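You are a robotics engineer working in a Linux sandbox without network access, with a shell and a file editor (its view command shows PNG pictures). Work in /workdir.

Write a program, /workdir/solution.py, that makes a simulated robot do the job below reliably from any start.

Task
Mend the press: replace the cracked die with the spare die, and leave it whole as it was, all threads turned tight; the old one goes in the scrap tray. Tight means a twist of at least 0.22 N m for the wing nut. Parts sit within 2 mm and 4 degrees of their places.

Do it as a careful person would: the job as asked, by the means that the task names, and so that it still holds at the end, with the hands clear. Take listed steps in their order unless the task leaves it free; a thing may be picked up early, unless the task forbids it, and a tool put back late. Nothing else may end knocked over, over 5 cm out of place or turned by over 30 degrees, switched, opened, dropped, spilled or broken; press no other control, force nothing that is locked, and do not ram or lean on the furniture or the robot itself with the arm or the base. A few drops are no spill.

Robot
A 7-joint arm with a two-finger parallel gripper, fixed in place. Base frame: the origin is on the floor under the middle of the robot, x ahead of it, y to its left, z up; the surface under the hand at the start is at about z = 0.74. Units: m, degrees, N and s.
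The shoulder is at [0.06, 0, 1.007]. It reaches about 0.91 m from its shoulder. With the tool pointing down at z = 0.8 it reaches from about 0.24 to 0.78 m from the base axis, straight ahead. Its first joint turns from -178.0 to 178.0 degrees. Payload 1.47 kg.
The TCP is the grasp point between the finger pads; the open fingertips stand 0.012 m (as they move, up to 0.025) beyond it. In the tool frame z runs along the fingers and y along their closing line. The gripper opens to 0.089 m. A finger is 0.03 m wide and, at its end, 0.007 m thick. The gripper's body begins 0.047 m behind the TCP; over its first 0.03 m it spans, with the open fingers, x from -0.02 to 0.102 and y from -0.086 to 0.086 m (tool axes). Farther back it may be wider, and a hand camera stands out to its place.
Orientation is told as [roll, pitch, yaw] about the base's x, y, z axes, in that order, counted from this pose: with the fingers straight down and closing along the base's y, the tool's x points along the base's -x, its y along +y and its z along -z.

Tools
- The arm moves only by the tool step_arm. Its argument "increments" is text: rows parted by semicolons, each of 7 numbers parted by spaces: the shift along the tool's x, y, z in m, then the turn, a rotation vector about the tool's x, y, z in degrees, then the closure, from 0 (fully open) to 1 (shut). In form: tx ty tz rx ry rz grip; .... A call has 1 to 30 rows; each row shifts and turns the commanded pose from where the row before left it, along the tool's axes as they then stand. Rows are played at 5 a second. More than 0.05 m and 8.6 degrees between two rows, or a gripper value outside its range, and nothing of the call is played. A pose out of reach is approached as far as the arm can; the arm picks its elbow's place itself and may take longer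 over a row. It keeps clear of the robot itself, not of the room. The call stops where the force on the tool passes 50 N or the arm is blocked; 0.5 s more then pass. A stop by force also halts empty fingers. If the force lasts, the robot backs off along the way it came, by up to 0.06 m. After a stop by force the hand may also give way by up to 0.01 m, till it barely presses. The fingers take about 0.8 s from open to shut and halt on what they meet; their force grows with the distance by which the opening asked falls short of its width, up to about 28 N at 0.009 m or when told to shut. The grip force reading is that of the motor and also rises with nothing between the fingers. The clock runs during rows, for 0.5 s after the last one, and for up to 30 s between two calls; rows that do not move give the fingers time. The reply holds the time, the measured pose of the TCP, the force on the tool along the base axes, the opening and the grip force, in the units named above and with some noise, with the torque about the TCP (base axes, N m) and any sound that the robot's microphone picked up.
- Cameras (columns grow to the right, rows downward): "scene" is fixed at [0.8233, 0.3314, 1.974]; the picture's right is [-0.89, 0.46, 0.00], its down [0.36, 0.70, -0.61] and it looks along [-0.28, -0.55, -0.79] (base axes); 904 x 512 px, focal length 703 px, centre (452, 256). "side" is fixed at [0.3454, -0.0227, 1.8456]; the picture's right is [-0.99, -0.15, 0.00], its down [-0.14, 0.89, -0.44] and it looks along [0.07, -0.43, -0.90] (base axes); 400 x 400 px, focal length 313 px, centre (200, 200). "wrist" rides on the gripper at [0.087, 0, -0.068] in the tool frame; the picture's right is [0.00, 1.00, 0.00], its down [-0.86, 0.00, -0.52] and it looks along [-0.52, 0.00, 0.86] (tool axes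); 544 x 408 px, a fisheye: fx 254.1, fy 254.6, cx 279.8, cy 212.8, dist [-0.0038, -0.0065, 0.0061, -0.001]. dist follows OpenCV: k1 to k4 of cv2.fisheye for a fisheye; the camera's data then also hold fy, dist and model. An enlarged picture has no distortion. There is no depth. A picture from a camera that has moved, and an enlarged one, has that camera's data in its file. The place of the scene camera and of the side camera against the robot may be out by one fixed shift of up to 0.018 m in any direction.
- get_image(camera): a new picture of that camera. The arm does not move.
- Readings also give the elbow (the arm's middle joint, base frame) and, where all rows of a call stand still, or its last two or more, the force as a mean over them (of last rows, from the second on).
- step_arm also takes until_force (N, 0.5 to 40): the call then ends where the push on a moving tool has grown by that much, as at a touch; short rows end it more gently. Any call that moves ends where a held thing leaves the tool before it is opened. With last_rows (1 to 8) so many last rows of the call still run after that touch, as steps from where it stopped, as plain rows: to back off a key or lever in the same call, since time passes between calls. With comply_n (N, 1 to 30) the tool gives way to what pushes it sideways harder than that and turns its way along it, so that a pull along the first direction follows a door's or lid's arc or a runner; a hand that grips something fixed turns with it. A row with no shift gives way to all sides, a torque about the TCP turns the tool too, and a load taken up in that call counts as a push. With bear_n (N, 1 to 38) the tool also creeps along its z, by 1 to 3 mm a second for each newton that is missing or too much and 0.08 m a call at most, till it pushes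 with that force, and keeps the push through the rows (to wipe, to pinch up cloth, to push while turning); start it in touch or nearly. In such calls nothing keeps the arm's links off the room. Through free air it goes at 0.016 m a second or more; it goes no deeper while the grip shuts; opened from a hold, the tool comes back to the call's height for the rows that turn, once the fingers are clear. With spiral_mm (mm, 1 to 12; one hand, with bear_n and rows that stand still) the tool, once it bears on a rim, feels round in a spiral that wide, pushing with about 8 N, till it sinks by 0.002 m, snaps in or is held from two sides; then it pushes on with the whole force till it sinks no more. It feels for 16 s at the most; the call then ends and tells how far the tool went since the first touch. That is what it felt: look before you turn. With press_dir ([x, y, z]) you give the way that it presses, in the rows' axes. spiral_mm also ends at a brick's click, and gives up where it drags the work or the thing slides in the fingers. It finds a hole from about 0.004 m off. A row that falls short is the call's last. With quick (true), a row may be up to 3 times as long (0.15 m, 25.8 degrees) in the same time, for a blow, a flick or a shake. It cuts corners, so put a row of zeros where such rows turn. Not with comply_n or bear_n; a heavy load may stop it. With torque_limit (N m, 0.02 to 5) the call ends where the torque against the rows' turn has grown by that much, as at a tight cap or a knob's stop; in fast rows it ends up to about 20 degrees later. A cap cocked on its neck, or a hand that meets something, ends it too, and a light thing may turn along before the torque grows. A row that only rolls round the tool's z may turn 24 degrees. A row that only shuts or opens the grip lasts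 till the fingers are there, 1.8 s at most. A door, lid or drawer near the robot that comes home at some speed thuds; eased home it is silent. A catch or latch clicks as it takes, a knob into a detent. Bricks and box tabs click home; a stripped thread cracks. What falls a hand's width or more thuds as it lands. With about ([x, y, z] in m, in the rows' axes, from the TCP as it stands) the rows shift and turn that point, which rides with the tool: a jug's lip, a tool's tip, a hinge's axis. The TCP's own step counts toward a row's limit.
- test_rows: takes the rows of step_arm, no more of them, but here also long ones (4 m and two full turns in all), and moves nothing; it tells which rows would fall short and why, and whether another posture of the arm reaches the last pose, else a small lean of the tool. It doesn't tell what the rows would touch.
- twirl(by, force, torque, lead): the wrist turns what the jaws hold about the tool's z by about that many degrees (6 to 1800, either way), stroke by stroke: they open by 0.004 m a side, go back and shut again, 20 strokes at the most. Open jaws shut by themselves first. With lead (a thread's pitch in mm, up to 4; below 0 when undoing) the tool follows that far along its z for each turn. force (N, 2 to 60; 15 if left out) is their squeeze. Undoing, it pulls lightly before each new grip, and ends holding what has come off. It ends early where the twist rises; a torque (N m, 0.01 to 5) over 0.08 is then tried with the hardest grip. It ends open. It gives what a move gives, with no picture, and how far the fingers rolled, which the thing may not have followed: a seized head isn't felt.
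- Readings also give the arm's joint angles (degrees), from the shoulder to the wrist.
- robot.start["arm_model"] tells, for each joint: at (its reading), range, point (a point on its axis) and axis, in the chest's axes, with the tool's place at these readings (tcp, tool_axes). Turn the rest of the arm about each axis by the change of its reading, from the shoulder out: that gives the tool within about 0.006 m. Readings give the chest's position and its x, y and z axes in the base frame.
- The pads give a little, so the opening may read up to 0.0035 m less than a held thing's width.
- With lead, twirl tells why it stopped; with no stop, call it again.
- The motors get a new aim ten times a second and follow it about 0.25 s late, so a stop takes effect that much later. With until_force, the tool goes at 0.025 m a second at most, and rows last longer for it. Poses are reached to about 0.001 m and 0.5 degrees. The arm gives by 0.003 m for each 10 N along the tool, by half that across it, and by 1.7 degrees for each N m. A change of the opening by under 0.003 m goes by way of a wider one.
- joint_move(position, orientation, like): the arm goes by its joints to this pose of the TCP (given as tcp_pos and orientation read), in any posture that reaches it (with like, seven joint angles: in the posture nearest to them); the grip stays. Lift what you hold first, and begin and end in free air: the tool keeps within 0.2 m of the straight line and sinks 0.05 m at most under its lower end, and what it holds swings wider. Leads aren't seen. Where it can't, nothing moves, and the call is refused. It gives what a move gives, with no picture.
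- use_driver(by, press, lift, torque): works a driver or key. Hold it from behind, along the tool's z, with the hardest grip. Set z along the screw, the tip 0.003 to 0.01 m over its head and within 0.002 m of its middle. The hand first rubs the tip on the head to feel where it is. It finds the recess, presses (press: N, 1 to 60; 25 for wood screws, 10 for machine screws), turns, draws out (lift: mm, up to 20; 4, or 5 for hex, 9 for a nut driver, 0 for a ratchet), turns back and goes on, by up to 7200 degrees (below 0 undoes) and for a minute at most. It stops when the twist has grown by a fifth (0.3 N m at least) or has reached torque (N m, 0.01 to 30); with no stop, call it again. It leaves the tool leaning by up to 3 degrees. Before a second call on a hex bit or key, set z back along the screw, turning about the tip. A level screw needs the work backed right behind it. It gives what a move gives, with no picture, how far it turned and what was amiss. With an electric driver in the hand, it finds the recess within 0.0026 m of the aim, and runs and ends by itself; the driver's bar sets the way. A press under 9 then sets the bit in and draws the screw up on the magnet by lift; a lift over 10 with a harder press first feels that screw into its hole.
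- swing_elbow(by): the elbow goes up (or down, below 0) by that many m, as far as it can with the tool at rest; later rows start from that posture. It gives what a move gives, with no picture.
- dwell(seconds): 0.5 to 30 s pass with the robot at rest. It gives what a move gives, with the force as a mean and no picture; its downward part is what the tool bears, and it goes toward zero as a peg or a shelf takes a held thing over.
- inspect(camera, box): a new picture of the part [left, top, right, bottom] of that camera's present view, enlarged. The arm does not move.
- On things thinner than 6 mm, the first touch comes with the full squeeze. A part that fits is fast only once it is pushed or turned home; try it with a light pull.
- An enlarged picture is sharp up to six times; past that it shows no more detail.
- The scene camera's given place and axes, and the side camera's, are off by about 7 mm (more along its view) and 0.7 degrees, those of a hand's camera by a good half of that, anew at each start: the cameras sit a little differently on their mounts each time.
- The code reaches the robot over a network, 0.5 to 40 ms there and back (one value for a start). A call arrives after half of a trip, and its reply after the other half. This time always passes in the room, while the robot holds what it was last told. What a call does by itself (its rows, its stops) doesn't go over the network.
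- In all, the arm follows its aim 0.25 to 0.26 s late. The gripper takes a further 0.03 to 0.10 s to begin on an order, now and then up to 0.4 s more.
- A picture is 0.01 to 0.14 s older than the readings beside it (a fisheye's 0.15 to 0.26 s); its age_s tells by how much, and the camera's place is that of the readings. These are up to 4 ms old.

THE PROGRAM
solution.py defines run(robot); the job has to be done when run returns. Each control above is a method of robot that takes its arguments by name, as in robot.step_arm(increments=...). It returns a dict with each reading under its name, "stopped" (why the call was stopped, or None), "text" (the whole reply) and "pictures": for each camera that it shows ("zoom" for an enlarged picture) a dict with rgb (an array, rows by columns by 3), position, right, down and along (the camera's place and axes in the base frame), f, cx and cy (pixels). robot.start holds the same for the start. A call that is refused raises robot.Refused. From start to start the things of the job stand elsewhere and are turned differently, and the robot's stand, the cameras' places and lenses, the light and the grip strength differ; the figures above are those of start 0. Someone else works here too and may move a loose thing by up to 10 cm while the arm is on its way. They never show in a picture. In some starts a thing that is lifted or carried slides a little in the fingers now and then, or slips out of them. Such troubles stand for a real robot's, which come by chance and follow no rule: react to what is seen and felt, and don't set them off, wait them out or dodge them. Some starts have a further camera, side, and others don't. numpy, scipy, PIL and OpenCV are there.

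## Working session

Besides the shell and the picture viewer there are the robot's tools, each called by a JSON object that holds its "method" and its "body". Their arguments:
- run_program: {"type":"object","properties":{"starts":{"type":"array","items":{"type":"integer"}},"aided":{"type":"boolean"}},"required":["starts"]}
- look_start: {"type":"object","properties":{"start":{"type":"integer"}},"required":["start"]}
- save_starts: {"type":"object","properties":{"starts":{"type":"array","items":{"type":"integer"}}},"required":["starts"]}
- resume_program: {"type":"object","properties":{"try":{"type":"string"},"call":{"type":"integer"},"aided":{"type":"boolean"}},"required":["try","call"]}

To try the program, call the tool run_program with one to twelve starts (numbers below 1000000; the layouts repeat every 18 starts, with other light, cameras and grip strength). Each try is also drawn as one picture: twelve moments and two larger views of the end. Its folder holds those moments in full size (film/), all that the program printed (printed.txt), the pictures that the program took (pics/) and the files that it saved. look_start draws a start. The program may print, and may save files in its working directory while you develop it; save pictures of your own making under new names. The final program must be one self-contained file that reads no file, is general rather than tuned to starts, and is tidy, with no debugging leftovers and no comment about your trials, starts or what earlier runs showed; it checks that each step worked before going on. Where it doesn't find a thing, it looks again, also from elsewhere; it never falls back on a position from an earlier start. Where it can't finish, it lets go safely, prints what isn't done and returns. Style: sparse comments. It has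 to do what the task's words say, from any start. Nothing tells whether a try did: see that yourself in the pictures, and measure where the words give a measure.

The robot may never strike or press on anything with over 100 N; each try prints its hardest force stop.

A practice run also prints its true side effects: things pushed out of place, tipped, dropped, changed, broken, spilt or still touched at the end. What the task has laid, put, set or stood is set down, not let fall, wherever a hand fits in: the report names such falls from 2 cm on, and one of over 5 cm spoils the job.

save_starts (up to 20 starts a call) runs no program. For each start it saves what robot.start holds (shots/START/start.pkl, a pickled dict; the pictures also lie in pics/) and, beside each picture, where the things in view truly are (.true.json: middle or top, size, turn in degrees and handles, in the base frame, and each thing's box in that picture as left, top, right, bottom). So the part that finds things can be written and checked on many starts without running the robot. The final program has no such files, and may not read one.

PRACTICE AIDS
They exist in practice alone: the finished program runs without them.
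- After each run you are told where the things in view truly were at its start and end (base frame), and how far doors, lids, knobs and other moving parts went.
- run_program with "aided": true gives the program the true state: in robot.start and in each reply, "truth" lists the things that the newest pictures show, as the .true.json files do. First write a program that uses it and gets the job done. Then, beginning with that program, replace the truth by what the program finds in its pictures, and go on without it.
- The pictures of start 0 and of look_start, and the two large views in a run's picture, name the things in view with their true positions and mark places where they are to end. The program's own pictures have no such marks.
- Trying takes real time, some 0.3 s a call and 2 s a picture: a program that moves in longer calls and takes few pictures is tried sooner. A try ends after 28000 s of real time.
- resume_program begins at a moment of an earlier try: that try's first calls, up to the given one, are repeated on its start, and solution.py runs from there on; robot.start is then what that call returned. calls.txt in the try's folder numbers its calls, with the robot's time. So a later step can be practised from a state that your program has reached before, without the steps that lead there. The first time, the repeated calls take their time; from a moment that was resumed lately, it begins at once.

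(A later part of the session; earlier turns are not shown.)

```bash
cd /workdir/dev; cat src/a_geom.py src/b_parts.py src/b_hand.py
```

```text
"""Replace the cracked die of a pasta press with the spare one."""
from functools import cached_property, lru_cache
from itertools import product

import cv2
import numpy as np
from scipy.spatial.transform import Rotation

MM = 0.001
X, Y, Z = np.eye(3)
DOWN = np.diag([-1.0, 1.0, -1.0])


# ---------------------------------------------------------------- geometry

def pose(p=(0, 0, 0), R=np.eye(3)):
    T = np.eye(4)
    T[:3, :3], T[:3, 3] = R, p
    return T


def spin(rotvec):
    return Rotation.from_rotvec(rotvec, degrees=True).as_matrix()


def rotvec(R):
    return Rotation.from_matrix(R).as_rotvec(degrees=True)


def apply(T, points):
    return points @ T[:3, :3].T + T[:3, 3]


def inv(T):
    return np.linalg.inv(T)


def norm(v):
    return np.linalg.norm(v, axis=-1)


def unit(v):
    return v / np.maximum(norm(v), 1e-12)[..., None]


def wrap(angle, period=360):
    return (angle + period / 2) % period - period / 2


def heading(v):
    return np.degrees(np.arctan2(v[1], v[0]))


def angle(a, b):
    return np.degrees(np.arctan2(norm(np.cross(a, b)), a @ b))


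def shifted(T, by):
    return pose(T[:3, 3] + by, T[:3, :3])


def placed(p, R, point):
    """The pose with rotation R that brings a point of the body to p."""
    return pose(p - R @ point, R)


def level(v):
    return v * [1, 1, 0]


def grid(reach, step):
    """Level offsets that fill a square."""
    ticks = np.arange(-round(reach / step), round(reach / step) + 1) * step
    return np.stack(np.meshgrid(ticks, ticks, [0.0]), -1).reshape(-1, 3)


class Shape:
    """Convex solids, given in mm, with the edges that a camera can see on them."""
    SIDES = 16

    def __init__(self, spacing=2.0):
        self.spacing = spacing
        self.points, self.tangents, self.skin = np.zeros((3, 0, 3))
        self.cones, self.hulls = [], np.zeros((0, self.SIDES + 2, 4))

    def _edge(self, points, tangents):
        self.points = np.vstack([self.points, points * MM])
        self.tangents = np.vstack([self.tangents, np.broadcast_to(tangents, points.shape)])

    def _hull(self, normals, anchors):
        normals = unit(np.array(normals, float))
        planes = np.c_[normals, np.sum(normals * anchors, 1) * MM]
        self.hulls = np.vstack([self.hulls, np.resize(planes, (1, self.SIDES + 2, 4))])

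    def _cover(self, a, b):
        self.skin = np.vstack([self.skin, np.linspace(a, b, 2 + int(norm(b - a).max() / 12)).reshape(-1, 3) * MM])

    def _steps(self, length, least=1):
        count = max(least, round(length / self.spacing))
        return (np.arange(count)[:, None] + 0.5) / count

    def line(self, a, b, trim=0.0):
        a, b = np.array(a, float), np.array(b, float)
        along, length = unit(b - a), norm(b - a) - 2 * trim
        if length > 0:
            self._edge(a + along * (trim + length * self._steps(length)), along)
        return self

    def circle(self, centre, radius, R=np.eye(3)):
        turn = 2 * np.pi * self._steps(2 * np.pi * radius, 8)
        cos, sin = np.cos(turn), np.sin(turn)
        self._edge(centre + radius * (cos * R[:, 0] + sin * R[:, 1]), cos * R[:, 1] - sin * R[:, 0])
        return self

    def prism(self, outline, low, high, R=np.eye(3), trim=0.0, edges=True):
        """A counter-clockwise outline, drawn out along the third axis of R."""
        foot, top = (np.c_[outline, np.full(len(outline), h)] @ R.T for h in (low, high))
        sides = np.cross(np.roll(foot, -1, 0) - foot, R[:, 2])
        self._hull([*sides, -R[:, 2], R[:, 2]], [*foot, foot[0], top[0]])
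        for i in range(len(foot)):
            for a, b in ((foot[i - 1], foot[i]), (top[i - 1], top[i]), (foot[i], top[i])):
                self._cover(a, b)
                if edges:
                    self.line(a, b, trim)
        return self

    def box(self, xs, ys, zs, **options):
        return self.prism([(xs[0], ys[0]), (xs[1], ys[0]), (xs[1], ys[1]), (xs[0], ys[1])], *zs, **options)

    def lathe(self, profile, rims=(), at=(0, 0, 0), R=np.eye(3)):
        """A turned body of (radius, height) pairs; rims lists the pairs that are sharp."""
        axis, turn = R[:, 2], 2 * np.pi * np.arange(self.SIDES)[:, None] / self.SIDES
        out = np.cos(turn) * R[:, 0] + np.sin(turn) * R[:, 1]
        for (r0, h0), (r1, h1) in zip(profile, profile[1:]):
            if h1 > h0:
                a, b = at + h0 * axis, at + h1 * axis
                self._hull([*(out * (h1 - h0) + axis * (r0 - r1)), -axis, axis], [*(a + 0.98 * r0 * out), a, b])
                self._cover(a + r0 * out, b + r1 * out)
                if h1 - h0 > 2.5:
                    self.cones.append((a * MM, b * MM, r0 * MM, r1 * MM, self._steps(h1 - h0, 2)))
        for i in rims:
            self.circle(at + profile[i][1] * axis, profile[i][0], R)
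        return self

    def add(self, other, T):
        self._edge(apply(T, other.points) / MM, other.tangents @ T[:3, :3].T)
        self.skin = np.vstack([self.skin, apply(T, other.skin)])
        self.cones += [(apply(T, a), apply(T, b), *rest) for a, b, *rest in other.cones]
        normals = other.hulls[..., :3] @ T[:3, :3].T
        self.hulls = np.vstack([self.hulls, np.dstack([normals, other.hulls[..., 3] + normals @ T[:3, 3]])])
        return self

    def distance(self, points):
        """About how far each point lies outside the solids."""
        return np.min([(points @ planes[:, :3].T - planes[:, 3]).max(1) for planes in self.hulls], 0)

    def hides(self, points, eye):
        hidden = np.zeros(len(points), bool)
        for planes in self.hulls:
            depth = planes[:, 3] - 0.15 * MM - points @ planes[:, :3].T
            rate = (eye - points) @ planes[:, :3].T + 1e-12
            enter = np.where(rate < 0, depth / rate, 0).max(1)
            hidden |= np.maximum(enter, 0) < np.where(rate > 0, depth / rate, 1).min(1)
        return hidden

    def edges(self, eye):
        """Points and tangents of the edges and outlines that are seen from eye."""
        points, tangents = [self.points], [self.tangents]
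        for a, b, r0, r1, steps in self.cones:
            axis = unit(b - a)
            height = (eye - a) @ axis
            out = eye - a - height * axis
            cos = (r0 + (r1 - r0) * height / norm(b - a)) / max(norm(out), 1e-9)
            for side in (-1, 1) if abs(cos) < 0.9 else ():
                ray = cos * unit(out) + side * np.sqrt(1 - cos ** 2) * np.cross(axis, unit(out))
                run = b - a + (r1 - r0) * ray
                points.append(a + r0 * ray + steps * run)
                tangents.append(np.tile(unit(run), (len(steps), 1)))
        points, tangents = np.vstack(points), np.vstack(tangents)
        seen = ~self.hides(points, eye)
        return points[seen], tangents[seen]

# ------------------------------------------------------------------- parts

STUD_X, SHELF_Z, BARREL_Z, BRIDGE_Z, NUT_Z, STUD_Z = 60, 72, 78, 166, 178, 191
PITCH = 1.25 * MM


def stand_shape():
    shape = Shape(4).box((-95.2, 95.2), (-60.2, 60.2), (0, 7), trim=5)
    shape.box((-78, 78), (-34, 34), (60, SHELF_Z), trim=1)
    shape.add(Shape(2).circle(SHELF_Z * Z, 17.45), pose())
    for x in (-STUD_X, STUD_X):
        shape.lathe([(3.95, SHELF_Z), (3.95, NUT_Z)], at=x * X)
        shape.add(Shape(1).lathe([(3.95, NUT_Z), (3.95, STUD_Z - 1), (3, STUD_Z)], [2], at=x * X), pose())
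    return shape


def die_shape():
    shape = Shape(1.5).lathe([(17, -8), (17, 0), (23, 0), (23, 13), (21.85, 14)], [0, 2, 4])
    for radius, count in ((0, 1), (6.5, 6), (13, 12)):
        for k in range(count):
            shape.circle(spin(360 / count * k * Z) @ X * radius + 14 * Z, 1.37)
    return shape


def barrel_shape():
    profile = [(27, 0), (27, 11.3), (24, 14), (24, 80), (25.55, 80), (25.55, 88)]
    return Shape(2).lathe(profile, [0, 1, 2, 5]).circle(88 * Z, 21)


def bridge_shape():
    shape = Shape(2).box((-75, 75), (-14.95, 14.95), (0, 12), trim=1)
    shape.lathe([(20.3, -18), (20.3, -8), (5.85, -8), (5.85, 0)], [0, 1])
    shape.lathe([(13.85, 12), (13.85, 24.5), (12.3, 26), (5.85, 26), (5.85, 61), (8.8, 61), (8.8, 77.5), (7.3, 79)], [0])
    handle = [(3.95, 9), (3.95, 20), (6.85, 20), (8.85, 44), (7.85, 55), (6.3, 56)]
    for side in (-1, 1):
        shape.add(Shape(1).circle(side * STUD_X * X + 12 * Z, 4.5), pose())
        shape.lathe(handle, [2], at=70.2 * Z, R=spin(90 * side * X))
    return shape


def nut_shape():
    shape = Shape(1).lathe([(8.85, 0), (7.4, 11.1)], [0, 1]).circle(11.1 * Z, 4.3)
    wing = [(6, 1), (19.2, 10), (19.6, 18.3), (18.1, 21.3), (11.3, 20.9), (6, 9.3)]
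    for side in (np.eye(3), spin(180 * Z)):
        shape.prism(wing, -1.85, 1.85, side @ spin(90 * X))
    return shape


def tray_shape():
    shape = Shape(4)
    for k in range(4):
        side = spin(90 * k * Z)
        shape.box((-60, 60), (57, 60), (0, 29), R=side, edges=False)
        for y, z in ((60, 29), (57, 29), (60, 1), (56.7, 4)):
            shape.line(side @ [-50, y, z], side @ [50, y, z])
    return shape


def press_shape():
    shape = stand_shape().add(barrel_shape(), pose(BARREL_Z * Z * MM)).add(bridge_shape(), pose(BRIDGE_Z * Z * MM))
    for x in (-STUD_X, STUD_X):
        shape.add(Shape(1).lathe([(8.85, 0), (7.4, 11.1)], [0, 1]), pose((x * X + NUT_Z * Z) * MM))
    return shape


def tip_length(opening):
    """How far the fingertips stand beyond the TCP."""
    return np.interp(opening / MM, [15, 27, 44, 62, 75, 89], [25, 24.8, 23.6, 20.7, 17.2, 12]) * MM


@lru_cache(maxsize=None)
def hand_shape(opening_mm, whole=False):
    gap, tip = opening_mm / 2, tip_length(opening_mm * MM) / MM
    shape = Shape().box((-30, 30), (-53, 53), (-100, -47), edges=False)
    for side in (np.eye(3), spin(180 * Z)):
        shape.box((-16.5, 16.5), (gap, gap + 7.5), (tip - 50, tip), R=side, edges=False)
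        shape.box((-16.5, 16.5), (gap, gap + 15), (tip - 50, tip - 15), R=side, edges=False)
        knuckle = [(gap, -82), (gap + 45, -82), (gap + 45, tip - 60), (gap + 20, tip - 35), (gap, tip - 35)]
        shape.prism(knuckle, -17, 17, side @ np.array([Y, Z, X]).T, edges=False)
    if whole:
        shape.box((0, 112), (-16, 16), (-130, -62), edges=False).box((-57, 0), (-20, 20), (-150, -82), edges=False)
        shape.lathe([(50, -260), (42, -150), (38, -65)])
    return shape


class Part:
    """A thing of the job. Its origin lies on its axis, foot mm above its lowest point.

    holds lists (height of the contact, closing axis or None if it is round, width, depth of the fingertips) in mm.
    """

    def __init__(self, name, shape, symmetry, holds=(), seat=(0, 0, 0), entry=0):
        self.name, self.shape, self.symmetry, self.holds = name, shape, symmetry, holds
        self.seat, self.entry = pose(np.array(seat) * MM), entry * MM
        low, high = shape.skin.min(0), shape.skin.max(0)
        self.foot, self.middle = -low[2], (low + high) / 2
        self.radius = norm(shape.skin - self.middle).max()
        self.pose = None

    def centre(self, T=None):
        return apply(self.pose if T is None else T, self.middle)

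    def turns(self, T):
        """The poses in which the part looks just as in T."""
        return [T @ pose(R=spin(a * Z)) for a in np.arange(0, 360, self.symmetry or 15)]
```

```bash
cd /workdir/dev; cat src/c_vis.py src/d_arm.py
```

```text
# ------------------------------------------------------------------ vision

class View:
    """A picture with its lens and its place; a wrist picture also knows the hand."""

    def __init__(self, picture, tool=None, opening=None):
        self.lens, self.rgb, self.tool, self.opening = picture, np.asarray(picture["rgb"]), tool, opening
        axes = np.array([picture[k] for k in ("right", "down", "along")]).T
        self.camera = pose(picture["position"], Rotation.from_matrix(axes).as_matrix())
        self.maps = {}

    @cached_property
    def slopes(self):
        tone = cv2.GaussianBlur(np.sqrt(self.rgb.astype(np.float32) + 8), (0, 0), 0.9)
        return [cv2.Sobel(tone, cv2.CV_32F, i, 1 - i, scale=1 / 8) for i in (1, 0)]

    @cached_property
    def tint(self):
        """Hue, saturation and brightness on scales that suit wood."""
        tone = np.log(cv2.GaussianBlur(self.rgb.astype(np.float32), (0, 0), 1.5) + 10)
        return tone @ np.float32([[1, -2, 1], [1, 0, -1], [0, 1, 0]]).T

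    @property
    def eye(self):
        return self.camera[:3, 3]

    @property
    def size(self):
        return np.array(self.rgb.shape[1::-1])

    def project(self, points, camera=None):
        lens = self.lens
        q = apply(inv(self.camera if camera is None else camera), points)
        scale = 1 / np.maximum(q[..., 2], 1e-4)
        if lens.get("model") == "fisheye":
            off = np.maximum(norm(q[..., :2]), 1e-9)
            ray = np.arctan2(off, q[..., 2])
            scale = ray * np.polyval([*lens["dist"][::-1], 1], ray ** 2) / off
        return q[..., :2] * scale[..., None] * [lens["f"], lens.get("fy", lens["f"])] + [lens["cx"], lens["cy"]]

    def pixels(self, points):
        return np.clip(np.rint(self.project(points)), 0, self.size - 1).astype(int)

    def tint_at(self, points):
        pixels = self.pixels(points)
        return self.tint[pixels[..., 1], pixels[..., 0]]

    def pixel_size(self, point):
        across = unit(np.cross(point - self.eye, self.camera[:3, 1]))
        return MM / norm(self.project(point + across * MM) - self.project(point))

    def covered(self, points, others=()):
        """Which points are out of the picture, or behind the fingers or other (shape, pose) pairs."""
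        pixels = self.project(points)
        hidden = np.any((pixels < 3) | (pixels > self.size - 4), -1) | (unit(points - self.eye) @ self.camera[:3, 2] < 0.52)
        hand = [] if self.tool is None else [(hand_shape(round(self.opening / MM)), self.tool)]
        for shape, T in [*others, *hand]:
            hidden |= shape.hides(apply(inv(T), points), apply(inv(T), self.eye))
        return hidden

    def edges(self, shape, T, others=()):
        points, tangents = shape.edges(apply(inv(T), self.eye))
        seen = ~self.covered(apply(T, points), others)
        seen &= norm(np.cross(tangents @ T[:3, :3].T, unit(apply(T, points) - self.eye))) > 0.25
        return points[seen], tangents[seen]

    def trace(self, points, tangents, T):
        """Pixels and unit normals of edge points."""
        pixels = self.project(apply(T, points))
        along = unit(self.project(apply(T, points + tangents * 0.2 * MM)) - pixels)
        return pixels, along[:, ::-1] * [1, -1]

    def match(self, pixels, normals, reach):
        """Offset to the likeliest edge along each normal, and how clear it is (0 to 1)."""
        steps = np.arange(-reach - 1, reach + 1.1, 0.5)
        along = normals[:, ::-1] * [-1, 1]
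        spots = (pixels[:, None] + steps[:, None] * normals[:, None]).astype(np.float32)
        gx, gy = (np.mean([cv2.remap(g, spots + np.float32(k * along[:, None]), None, cv2.INTER_LINEAR)
                           for k in (-1.5, 0, 1.5)], 0) for g in self.slopes)
        across, lengthwise = (norm(gx * v[:, :1, None] + gy * v[:, 1:, None]) for v in (normals, along))
        before, here, after = across[:, :-2], across[:, 1:-1], across[:, 2:]
        strength = np.maximum(here - 1.5 * lengthwise[:, 1:-1], 0) * (here >= before) * (here > after)
        clear = strength ** 2 / (strength ** 2 + 0.2 ** 2)
        best = np.arange(len(pixels)), np.argmax(strength ** 0.5 * np.exp(-(steps[1:-1] / reach) ** 2), 1)
        bend = np.minimum(before[best] - 2 * here[best] + after[best], -1e-6)
        return steps[1:-1][best[1]] + np.clip(0.25 * (before[best] - after[best]) / bend, -0.3, 0.3), clear[best]

    def edge_maps(self, slack):
        """For eight directions, how near each pixel is to an edge that faces that way."""
        if slack not in self.maps:
            (gx, gy), maps = self.slopes, []
            disc = cv2.getStructuringElement(cv2.MORPH_ELLIPSE, (2 * slack - 1, 2 * slack - 1))
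            for turn in np.arange(8) * np.pi / 8:
                cos, sin = np.float32([np.cos(turn), np.sin(turn)])
                strength = np.maximum(norm(gx * cos + gy * sin) - 1.5 * norm(gy * cos - gx * sin), 0) ** 2
                maps.append(cv2.GaussianBlur(cv2.dilate(strength / (strength + 0.4 ** 2), disc), (0, 0), slack / 2))
            self.maps[slack] = np.array(maps)
        return self.maps[slack]


def scan(view, shape, starts, offsets, step):
    """Slide each start pose over the offsets. Returns (score, pose) for each start, the best first."""
    maps = view.edge_maps(int(np.clip(round(0.5 * step / view.pixel_size(starts[0][:3, 3])), 1, 12)))
    found = []
    for T in starts:
        points, tangents = view.edges(shape, T)
        if len(points) >= 30:
            some = np.linspace(0, len(points) - 1, min(len(points), 150)).astype(int)
            normals = view.trace(points[some], tangents[some], T)[1]
            ways = np.rint(heading(normals.T) / 22.5).astype(int) % 8
            pixels = view.pixels(apply(T, points[some]) + offsets[:, None])
            scores = maps[ways, pixels[..., 1], pixels[..., 0]].sum(1) / (len(some) + 15)
            found.append((scores.max(), shifted(T, offsets[scores.argmax()])))
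    return sorted(found, key=lambda pair: -pair[0])


def search(view, shape, starts, offsets, step, spread, others=(), axes=np.eye(3), tries=5):
    """Scan, then fit the best few. Returns the best pose and its share of edges found."""
    reach = float(np.clip(step / view.pixel_size(starts[0][:3, 3]), 3, 16))
    fits = [fit([view], shape, T, spread, others, np.geomspace(reach, 2, 3), axes)
            for _, T in scan(view, shape, starts, offsets, step)[:tries]]
    return max(fits, key=lambda pair: pair[1], default=(starts[0], 0.0))


def nudged(T, change, axes):
    """T moved by six numbers: a shift in mm and a turn in degrees, along the given axes."""
    return pose(T[:3, 3] + axes @ change[:3] * MM, spin(axes @ change[3:]) @ T[:3, :3])


def fit(views, shape, start, spread, others=(), reaches=(8, 5, 3, 2), axes=np.eye(3), mount_spread=None):
    """Pull a shape onto the edges in the views. Returns its pose and the share of edges found.

    spread tells how far the pose may stray; with mount_spread the camera's mount is fitted too.
    """
    prior = np.maximum([*spread, *([] if mount_spread is None else mount_spread)], 1e-4)
    change, cameras = np.zeros(len(prior)), [view.camera for view in views]

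    def camera(i, c):
        return cameras[i] if mount_spread is None else cameras[i] @ nudged(pose(), c[6:], np.eye(3))

    for reach in reaches:
        samples = [view.edges(shape, nudged(start, change[:6], axes), others) for view in views]
        used = [i for i, (points, _) in enumerate(samples) if len(points)]
        if sum(len(points) for points, _ in samples) < 25:
            return start, 0.0
        for _ in range(3):
            rates, offsets, clear = [], [], []
            for i in used:
                pixels, normals = views[i].trace(*samples[i], nudged(start, change[:6], axes))
                found = views[i].match(pixels, normals, reach)
                moved = [views[i].project(apply(nudged(start, c[:6], axes), samples[i][0]), camera(i, c))
                         for c in change + 0.01 * np.eye(len(change))]
                rates.append(np.sum((np.array(moved) - pixels) * normals, -1).T / 0.01)
                offsets.append(found[0])
                clear.append(found[1])
            rates, offsets, clear = np.vstack(rates), np.concatenate(offsets), np.concatenate(clear)
            step = np.zeros(len(change))
            for scale in (1.0, 0.6, 0.35, 0.35):
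                weighted = rates.T * clear / (1 + ((offsets - rates @ step) / (scale * reach)) ** 2) ** 2 / 4
                step = np.linalg.solve(weighted @ rates + np.diag(prior ** -2), weighted @ offsets - change / prior ** 2)
            change = change + step
            for i, view in enumerate(views):
                view.camera = camera(i, change)
    return nudged(start, change[:6], axes), float(np.mean(clear * np.exp(-((offsets - rates @ step) / 1.5) ** 2)))


# --------------------------------------------------------------------- arm

class Trouble(Exception):
    """A step did not work out."""


class Arm:
    FULL_OPENING = 0.0889

    def __init__(self, robot):
        self.robot, self.model = robot, robot.start["arm_model"]
        self.chest = np.array(robot.start["chest position"])
        self.shoulder = self.chest + self.model["point"][1]
        self.read(robot.start)
        self.aim, self.closure = self.tool, 1 - self.opening / self.FULL_OPENING
        self.wide = View(robot.start["pictures"]["wrist"], self.tool, self.opening)
        self.mount = self.nominal_mount = inv(self.tool) @ self.wide.camera

    def read(self, reply):
        self.reply, self.opening = reply, reply["opening"]
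        self.tool = pose(reply["tcp_pos"], Rotation.from_euler("xyz", reply["orientation"], degrees=True).as_matrix() @ DOWN)

    def joints(self, goal):
        """Joint angles for a tool pose, with the elbow on top, or None if it is out of reach."""
        model, way = self.model, heading(goal[:3, 3] - self.shoulder)
        q = np.array([way, 10, 0, 100, 0, 80, wrap(way - heading(goal[:3, 0]))])
        for _ in range(25):
            link, axes, points = pose(self.chest), [], []
            for axis, point, turn in zip(np.array(model["axis"]), np.array(model["point"]), q - model["at"]):
                axes.append(link[:3, :3] @ axis)
                points.append(apply(link, point))
                link = link @ placed(point, spin(axis * turn), point)
            tool = link @ pose(model["tcp"], np.array(model["tool_axes"]).T)
            error = np.r_[goal[:3, 3] - tool[:3, 3], 0.3 * np.radians(rotvec(goal[:3, :3] @ tool[:3, :3].T))]
            if norm(error) < 0.5 * MM:
                q[6] = wrap(q[6])
                low, high = np.array(model["range"]).T
                return q if np.all((q > low + 6) & (q < high - 6)) and q[3] > 40 else None
            rates = np.c_[np.cross(axes, tool[:3, 3] - np.array(points)), 0.3 * np.array(axes)].T * [1, 1, 0, 1, 1, 1, 1]
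            q = q + np.clip(np.degrees(rates.T @ np.linalg.solve(rates @ rates.T + 1e-4 * np.eye(6), error)), -25, 25)
        return None

    def above(self, T, height):
        """T raised to a height, and drawn toward the shoulder as far as the reach demands."""
        T = shifted(T, max(height - T[2, 3], 0) * Z)
        for back in np.arange(0, 0.3, 0.01):
            goal = shifted(T, back * unit(level(self.shoulder - T[:3, 3])))
            if self.joints(goal) is not None:
                return goal
        return None

    def row(self, shift=(0, 0, 0), turn=(0, 0, 0)):
        return [*shift, *turn, self.closure]

    def play(self, rows, **options):
        """Play rows. Returns True if a touch or twist that was asked for ended them."""
        for first in range(0, len(rows), 30):
            batch, start = rows[first:first + 30], self.aim
            text = "; ".join(" ".join(f"{value:.6f}" for value in row) for row in batch)
            self.read(self.robot.step_arm(increments=text, **options))
            for row in batch:
                self.aim = self.aim @ pose(row[:3], spin(row[3:6]))
            stopped = self.reply["stopped"]
            if stopped and "until_force" in options:
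                way = unit(self.aim[:3, 3] - start[:3, 3])
                self.aim = shifted(self.aim, way * (way @ (self.tool[:3, 3] - self.aim[:3, 3])))
            elif stopped or "bear_n" in options:
                self.aim = self.tool
            if stopped:
                if not options or "left" in stopped:
                    self.aim = self.tool
                    raise Trouble(stopped)
                return True
        return False

    def line(self, goal, step=0.03):
        shift, R = goal[:3, 3] - self.aim[:3, 3], self.aim[:3, :3]
        turn = rotvec(R.T @ goal[:3, :3])
        count = int(max(norm(shift) / step, norm(turn) / 8)) + 1
        return [self.row((R @ spin(turn * i / count)).T @ shift / count, turn / count) for i in range(count)]

    def move(self, goal, step=0.03, rest=0):
        self.play(self.line(goal, step) + [self.row()] * rest)
        if norm(self.tool[:3, 3] - goal[:3, 3]) > 0.01 or norm(rotvec(self.tool[:3, :3].T @ goal[:3, :3])) > 4:
            self.aim = self.tool
            raise Trouble("the arm fell short of its aim")

    def feel(self, goal, force, step=0.002):
        """Move until the push has grown by force. Returns True on a touch."""
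        return self.play(self.line(goal, step), until_force=force)

    def settle(self, goal, within=0.25 * MM):
        """Creep up on a pose by the readings, since a single move misses it by a little."""
        for _ in range(6):
            shift, turn = goal[:3, 3] - self.tool[:3, 3], rotvec(goal[:3, :3] @ self.tool[:3, :3].T)
            if norm(shift * [1, 1, 0.4]) < within and norm(turn) < 0.8 * within / MM:
                break
            self.move(pose(self.aim[:3, 3] + 0.8 * shift, spin(0.8 * turn) @ self.aim[:3, :3]), rest=1)

    def jump(self, goal):
        """Go through free air by the joints, which keeps the elbow on top."""
        orientation = Rotation.from_matrix(goal[:3, :3] @ DOWN).as_euler("xyz", degrees=True)
        try:
            self.read(self.robot.joint_move(position=goal[:3, 3].tolist(), orientation=orientation.tolist(),
                                            like=self.joints(goal).tolist()))
        except self.robot.Refused:
            return self.move(goal)
        self.aim = self.tool if self.reply["stopped"] else goal
        if self.reply["stopped"]:
            raise Trouble(self.reply["stopped"])

    def set_fingers(self, opening):
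        self.closure = float(np.clip(1 - opening / self.FULL_OPENING, 0, 1))

    def fingers(self, opening):
        self.set_fingers(opening)
        self.play([self.row()] * 2)

    def rest(self, seconds=0.5):
        self.read(self.robot.dwell(seconds=seconds))

    def look(self, points=None):
        """A wrist picture; with points, enlarged so that they fill it."""
        if points is None:
            picture = self.robot.get_image(camera="wrist")["pictures"]["wrist"]
        else:
            size = self.wide.size
            pixels = np.clip(self.wide.project(points, self.tool @ self.mount), 0, size)
            half = np.clip(np.ptp(pixels, axis=0).max() / 2 + 4, 50, size.min() / 2 - 1)
            middle = np.clip((pixels.min(0) + pixels.max(0)) / 2, half, size - half)
            box = [int(value) for value in (*(middle - half), *(middle + half))]
            picture = self.robot.inspect(camera="wrist", box=box)["pictures"]["zoom"]
        view = View(picture, opening=self.opening)
        view.tool = pose(self.tool[:3, 3], view.camera[:3, :3] @ self.nominal_mount[:3, :3].T)
        view.camera = view.tool @ self.mount
        return view
```

```bash
cd /workdir/dev; cat src/e_cell.py
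```

```text
# ------------------------------------------------------------ the work place

TABLE_HEIGHT = 0.74
SEEN = 0.5
STANDING = (6, 6, 0.3, 0.2, 0.2, 8)
LOOSE = (4, 4, 4, 4, 4, 8)
GRIPPED = (4, 1, 4, 2, 8, 4)


def peaks(values, points, apart, least, count):
    """The points with the highest values, kept apart from each other."""
    found = []
    while len(found) < count and values.max() > least:
        found.append(points[values.argmax()])
        values = values * (norm(points - found[-1]) > apart)
    return found


def smooth(values, cells):
    side = round(len(values) ** 0.5)
    return cv2.blur(np.float32(values).reshape(side, side), (cells, cells)).ravel()


class Cell:
    """Knows where things are, and looks for them."""

    def __init__(self, robot):
        self.robot, self.arm, self.table = robot, Arm(robot), TABLE_HEIGHT
        die, nut = die_shape(), nut_shape()
        self.stand, self.tray = Part("press", stand_shape(), 180), Part("scrap tray", tray_shape(), 90)
        self.cracked, self.spare = (Part(name, die, 60, [(8, None, 46, 4.8)], (0, 0, SHELF_Z), 8)
                                    for name in ("cracked die", "spare die"))
        self.barrel = Part("barrel", barrel_shape(), 0, [(84, None, 51, 18)], (0, 0, BARREL_Z), 8)
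        self.bridge = Part("bridge", bridge_shape(), 180, [(70, X, 18, 9)], (0, 0, BRIDGE_Z), 25)
        self.nuts = [Part(name, nut, 180, [(18, Y, 4, 3.5)], (x, 0, NUT_Z), 13)
                     for name, x in (("first wing nut", -STUD_X), ("second wing nut", STUD_X))]
        self.mounted = [self.cracked, self.barrel, self.bridge, *self.nuts]
        self.parts = [self.stand, self.tray, self.spare, *self.mounted]
        self.held = self.in_hand = self.wood = None
        self.survey = []

    def others(self, *parts):
        return [(p.shape, p.pose) for p in self.parts if p not in parts and p.pose is not None]

    def seat(self, part):
        return self.stand.pose @ part.seat

    def on_table(self, p):
        return level(p) + self.table * Z

    def travel(self, goal):
        """Go to a tool pose, over the top of everything unless it is close by."""
        arm = self.arm
        if norm(level(goal[:3, 3] - arm.aim[:3, 3])) > 0.02 or norm(rotvec(goal[:3, :3].T @ arm.aim[:3, :3])) > 12:
            top = max([self.table + 0.2] + [apply(T, shape.skin)[:, 2].max() for shape, T in self.others(self.held)])
            below = 0.025 if self.held is None else norm(apply(self.in_hand, self.held.shape.skin) * [0.4, 0.4, 1]).max()
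            start, end = (arm.above(T, top + below + 0.025) for T in (arm.aim, goal))
            if end is None:
                raise Trouble("a place is out of reach")
            if start is not None and start[2, 3] > arm.aim[2, 3] + MM:
                arm.move(start)
            arm.jump(end)
        arm.move(goal, rest=1)

    def view_from(self, target, distance, roll=0, tilt=0, side=0, slant=14):
        """Bring the camera to a distance from the target, with the last joint at about roll."""
        arm = self.arm
        R = spin((heading(target - arm.shoulder) + 180 - roll) * Z) @ DOWN @ spin(tilt * Y)
        eye = target - distance * R @ spin(-slant * Y) @ Z + side * R[:, 1]
        goal = arm.above(placed(eye, R, arm.mount[:3, 3]), self.table + 0.295)
        if goal is None:
            raise Trouble("a viewpoint is out of reach")
        self.travel(goal)

    def look_at(self, *parts, margin=0.01):
        if self.held:
            self.held.pose = self.arm.tool @ self.in_hand
        points = np.vstack([apply(part.pose, part.shape.skin[::3]) for part in parts])
        return self.arm.look(np.vstack([points + margin * way for way in (X, -X, Y, -Y)]))

    # The press and the camera's mount

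    def green_spots(self, views):
        points = self.on_table(self.arm.shoulder) + 0.03 * Z + grid(0.8, 0.01)
        green = sum((view.tint_at(points)[:, :2].sum(1) < -0.5) & ~view.covered(points) for view in views)
        return peaks(smooth(green, 13) * (norm(level(points - self.arm.shoulder)) < 0.8), points, 0.12, 0.15, 3)

    def press_guesses(self):
        arm, start = self.arm, self.robot.start["pictures"]
        yield from self.green_spots([arm.wide] + [View(start[name]) for name in start if name != "wrist"])
        first = heading(arm.wide.tool[:3, 3] - arm.shoulder)
        for way in np.clip(first + np.array([0, 45, -45, 90, -90, 135]), -110, 110):
            self.view_from(self.on_table(arm.shoulder) + spin(way * Z) @ X * 0.5, 0.5)
            yield from self.green_spots([arm.look()])

    def find_press(self):
        press = press_shape()
        for guess in self.press_guesses():
            self.view_from(self.on_table(guess), 0.45)
            view = self.arm.look()
            starts = [pose(self.on_table(guess), spin(yaw * Z)) for yaw in range(0, 180, 5)]
            T, score = search(view, press, starts, grid(0.07, 0.004), 0.004, (10, 10, 10, 0.5, 0.5, 5))
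            if score > 0.35 and self.calibrate(press, pose(T[:3, 3], spin(heading(T[:3, 0]) * Z)), view):
                return
        raise Trouble("the press was not found")

    def calibrate(self, press, T, first):
        """Fit the press and the mount of the camera together, in views from all round."""
        arm, wide, close = self.arm, [first], []
        for roll, tilt, side in ((-120, 0, 0.04), (0, 25, -0.04), (120, 0, -0.03)):
            self.view_from(T[:3, 3] + 0.12 * Z, 0.29, roll, tilt, side, 26)
            wide.append(arm.look())
            close.append(arm.look(apply(T, press.skin)))
        spread, mount_spread = (20, 20, 20, 0.03, 0.03, 5), (8, 8, 8, 0.6, 0.6, 0.6)
        T, _ = fit(wide, press, T, spread, reaches=(14, 9, 6, 3), mount_spread=mount_spread)
        for view in close:
            view.camera = view.tool @ inv(first.tool) @ first.camera
        T, score = fit(close, press, T, spread, reaches=(6, 4, 2.5, 2), mount_spread=mount_spread)
        if score < 0.55:
            return False
        arm.mount = inv(close[0].tool) @ close[0].camera
        self.table, self.stand.pose = T[2, 3], pose(T[:3, 3], spin(heading(T[:3, 0]) * Z))
        for part in self.mounted:
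            part.pose = self.seat(part)
        for view in wide:
            view.camera = view.tool @ arm.mount
        ring = T[:3, 3] + grid(0.22, 0.01)
        self.wood = np.median(np.vstack([view.tint_at(ring[~view.covered(ring, self.others())]) for view in wide]), 0)
        for view in wide:
            self.remember(view)
        return True

    # Free room

    def bare(self, tint):
        off = tint - self.wood
        return np.all((off > [-0.045, -0.18, -0.7]) & (off < [0.045, 0.3, 0.5]), -1)

    def remember(self, view):
        """Keep a wide view with the pixels whose rays are free down to the table or a known thing."""
        free = np.uint8(self.bare(view.tint))
        for shape, T in self.others():
            cv2.fillConvexPoly(free, cv2.convexHull(np.int32(view.pixels(apply(T, shape.skin)))), 1)
        self.survey.append((view, cv2.medianBlur(free, 7) > 0))

    def unseen(self, points):
        """Which points no view has shown to be free air."""
        unseen = np.ones(len(points), bool)
        for view, free in self.survey:
            pixels = view.pixels(points)
            unseen &= ~free[pixels[:, 1], pixels[:, 0]] | (pixels % (view.size - 1) == 0).any(1)
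        return unseen

    def free_spots(self, part, count):
        """Places on the table near the press that leave room round the part."""
        points = self.on_table(self.stand.pose[:3, 3]) + grid(0.45, 0.01)
        table = np.any([self.bare(view.tint_at(points)) & ~view.covered(points) for view, _ in self.survey], 0)
        gap = np.ones(len(points))
        for other in self.parts:
            if other is not part and other.pose is not None:
                outline = cv2.convexHull(np.float32(apply(other.pose, other.shape.skin)[:, :2] / MM))
                away = -np.array([cv2.pointPolygonTest(outline, tuple(p / MM), True) for p in points[:, :2]]) * MM
                table |= away < 0.03
                gap = np.minimum(gap, away - (0.03 if other in (self.stand, self.tray, self.spare) else 0))
        side = round(len(points) ** 0.5)
        edge = cv2.distanceTransform(np.uint8(smooth(table, 5) > 0.6).reshape(side, side), cv2.DIST_L2, 5).ravel() * 0.01
        size, out = norm(level(part.shape.skin)).max(), norm(level(points - self.arm.shoulder))
        worth = (1 - norm(level(points - self.stand.pose[:3, 3])) - 3 * np.maximum(0.05 + size - gap, 0)
                 - 2 * np.maximum(0.09 + size - edge, 0) - 2 * np.maximum(out - 0.58, 0))
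        return peaks(worth * (np.minimum(gap, edge) > size + 0.01) * (out > 0.3) * (out < 0.66), points, 0.04, 0, count)

    # Single things

    def sight(self, part, view=None, spread=STANDING):
        """Measure a thing close to where it should be. Returns whether it is there."""
        view, others = view or self.look_at(part), self.others(part)
        T, score = fit([view], part.shape, part.pose, spread, others)
        if score < 0.7:
            starts = [placed(part.centre(), spin(yaw * Z) @ part.pose[:3, :3], part.middle)
                      for yaw in (np.arange(-30, 31, 6) if part.symmetry else [0])]
            T, score = max((T, score), search(view, part.shape, starts, grid(0.012, 0.001), 0.0015, spread, others),
                           key=lambda pair: pair[1])
        if score < SEEN:
            return False
        if part is self.stand:
            T = pose(self.on_table(T[:3, 3]), spin(heading(T[:3, 0]) * Z))
            for other in self.mounted:
                other.pose = T @ inv(part.pose) @ other.pose
        part.pose = T
        return True

    def sight_held(self, view):
        """Measure how the held part sits in the fingers."""
        part, axes = self.held, view.tool[:3, :3]
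        others, start = self.others(part), view.tool @ self.in_hand
        T, score = fit([view], part.shape, start, GRIPPED, others, axes=axes)
        if score < 0.65:
            pads = apply(view.tool, 0.016 * Z)
            starts = [placed(pads, spin(a * axes[:, 1]), pads) @ start for a in range(-32, 33, 4)]
            offsets = grid(0.012, 0.001)[:, [0, 2, 1]] @ axes.T
            T, score = max((T, score), search(view, part.shape, starts, offsets, 0.0015, GRIPPED, others, axes),
                           key=lambda pair: pair[1])
        if score < 0.4:
            raise Trouble(f"the {part.name} is not seen in the fingers")
        part.pose, self.in_hand = T, inv(view.tool) @ T

    def resting_poses(self, part, p, step):
        count = 1 if not part.symmetry else int(np.radians(part.symmetry) * part.radius / step / 2) + 1
        return [pose(self.on_table(p) + part.foot * Z, spin(part.symmetry * i / count * Z)) for i in range(count)]

    def likely_places(self, part, view, around, reach):
        """Where in a wide view something unknown looks most like the part."""
        points = self.on_table(around) + 0.01 * Z + grid(reach, 0.004)
        seen, bare = ~view.covered(points, self.others(part)), self.bare(view.tint_at(points))
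        odd = smooth(smooth(seen & ~bare, 3) > 0.8, 9) * (smooth(seen & bare, 41) > 0.35)
        found = []
        for p in peaks(odd, points, 0.05, 0.1, 25):
            found += scan(view, part.shape, self.resting_poses(part, p, 0.005), grid(0.025 + part.radius / 3, 0.003), 0.003)[:1]
        return sorted(found, key=lambda pair: -pair[0])

    def find(self, part, around):
        """Look for a thing from above, first near a place and then all round the press."""
        part.pose, arm, press = None, self.arm, self.stand.pose[:3, 3]
        views = self.survey[:4] if np.allclose(around, press) else []
        earlier = sum((self.likely_places(part, view, around, 0.45)[:1] for view, _ in views), [])
        targets = [T[:3, 3] for score, T in sorted(earlier, key=lambda pair: -pair[0])[:1]]
        targets += [around, around] + [press + spin(way * Z) @ X * 0.22 for way in range(0, 360, 60)]
        for target, roll in zip(targets, [0, 100, -100] * 3):
            self.view_from(self.on_table(target), 0.42, roll)
            wide = arm.look()
            for score, T in self.likely_places(part, wide, target, 0.3)[:3]:
                view = arm.look(part.centre(T) + grid(part.radius + 0.02, part.radius + 0.02))
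                starts = self.resting_poses(part, T[:3, 3], 0.002)
                T, score = search(view, part.shape, starts, grid(0.02, 0.0015), 0.002, STANDING, self.others(part))
                if score > SEEN:
                    part.pose = T
                    return self.remember(wide)
        raise Trouble(f"the {part.name} was not found")
```

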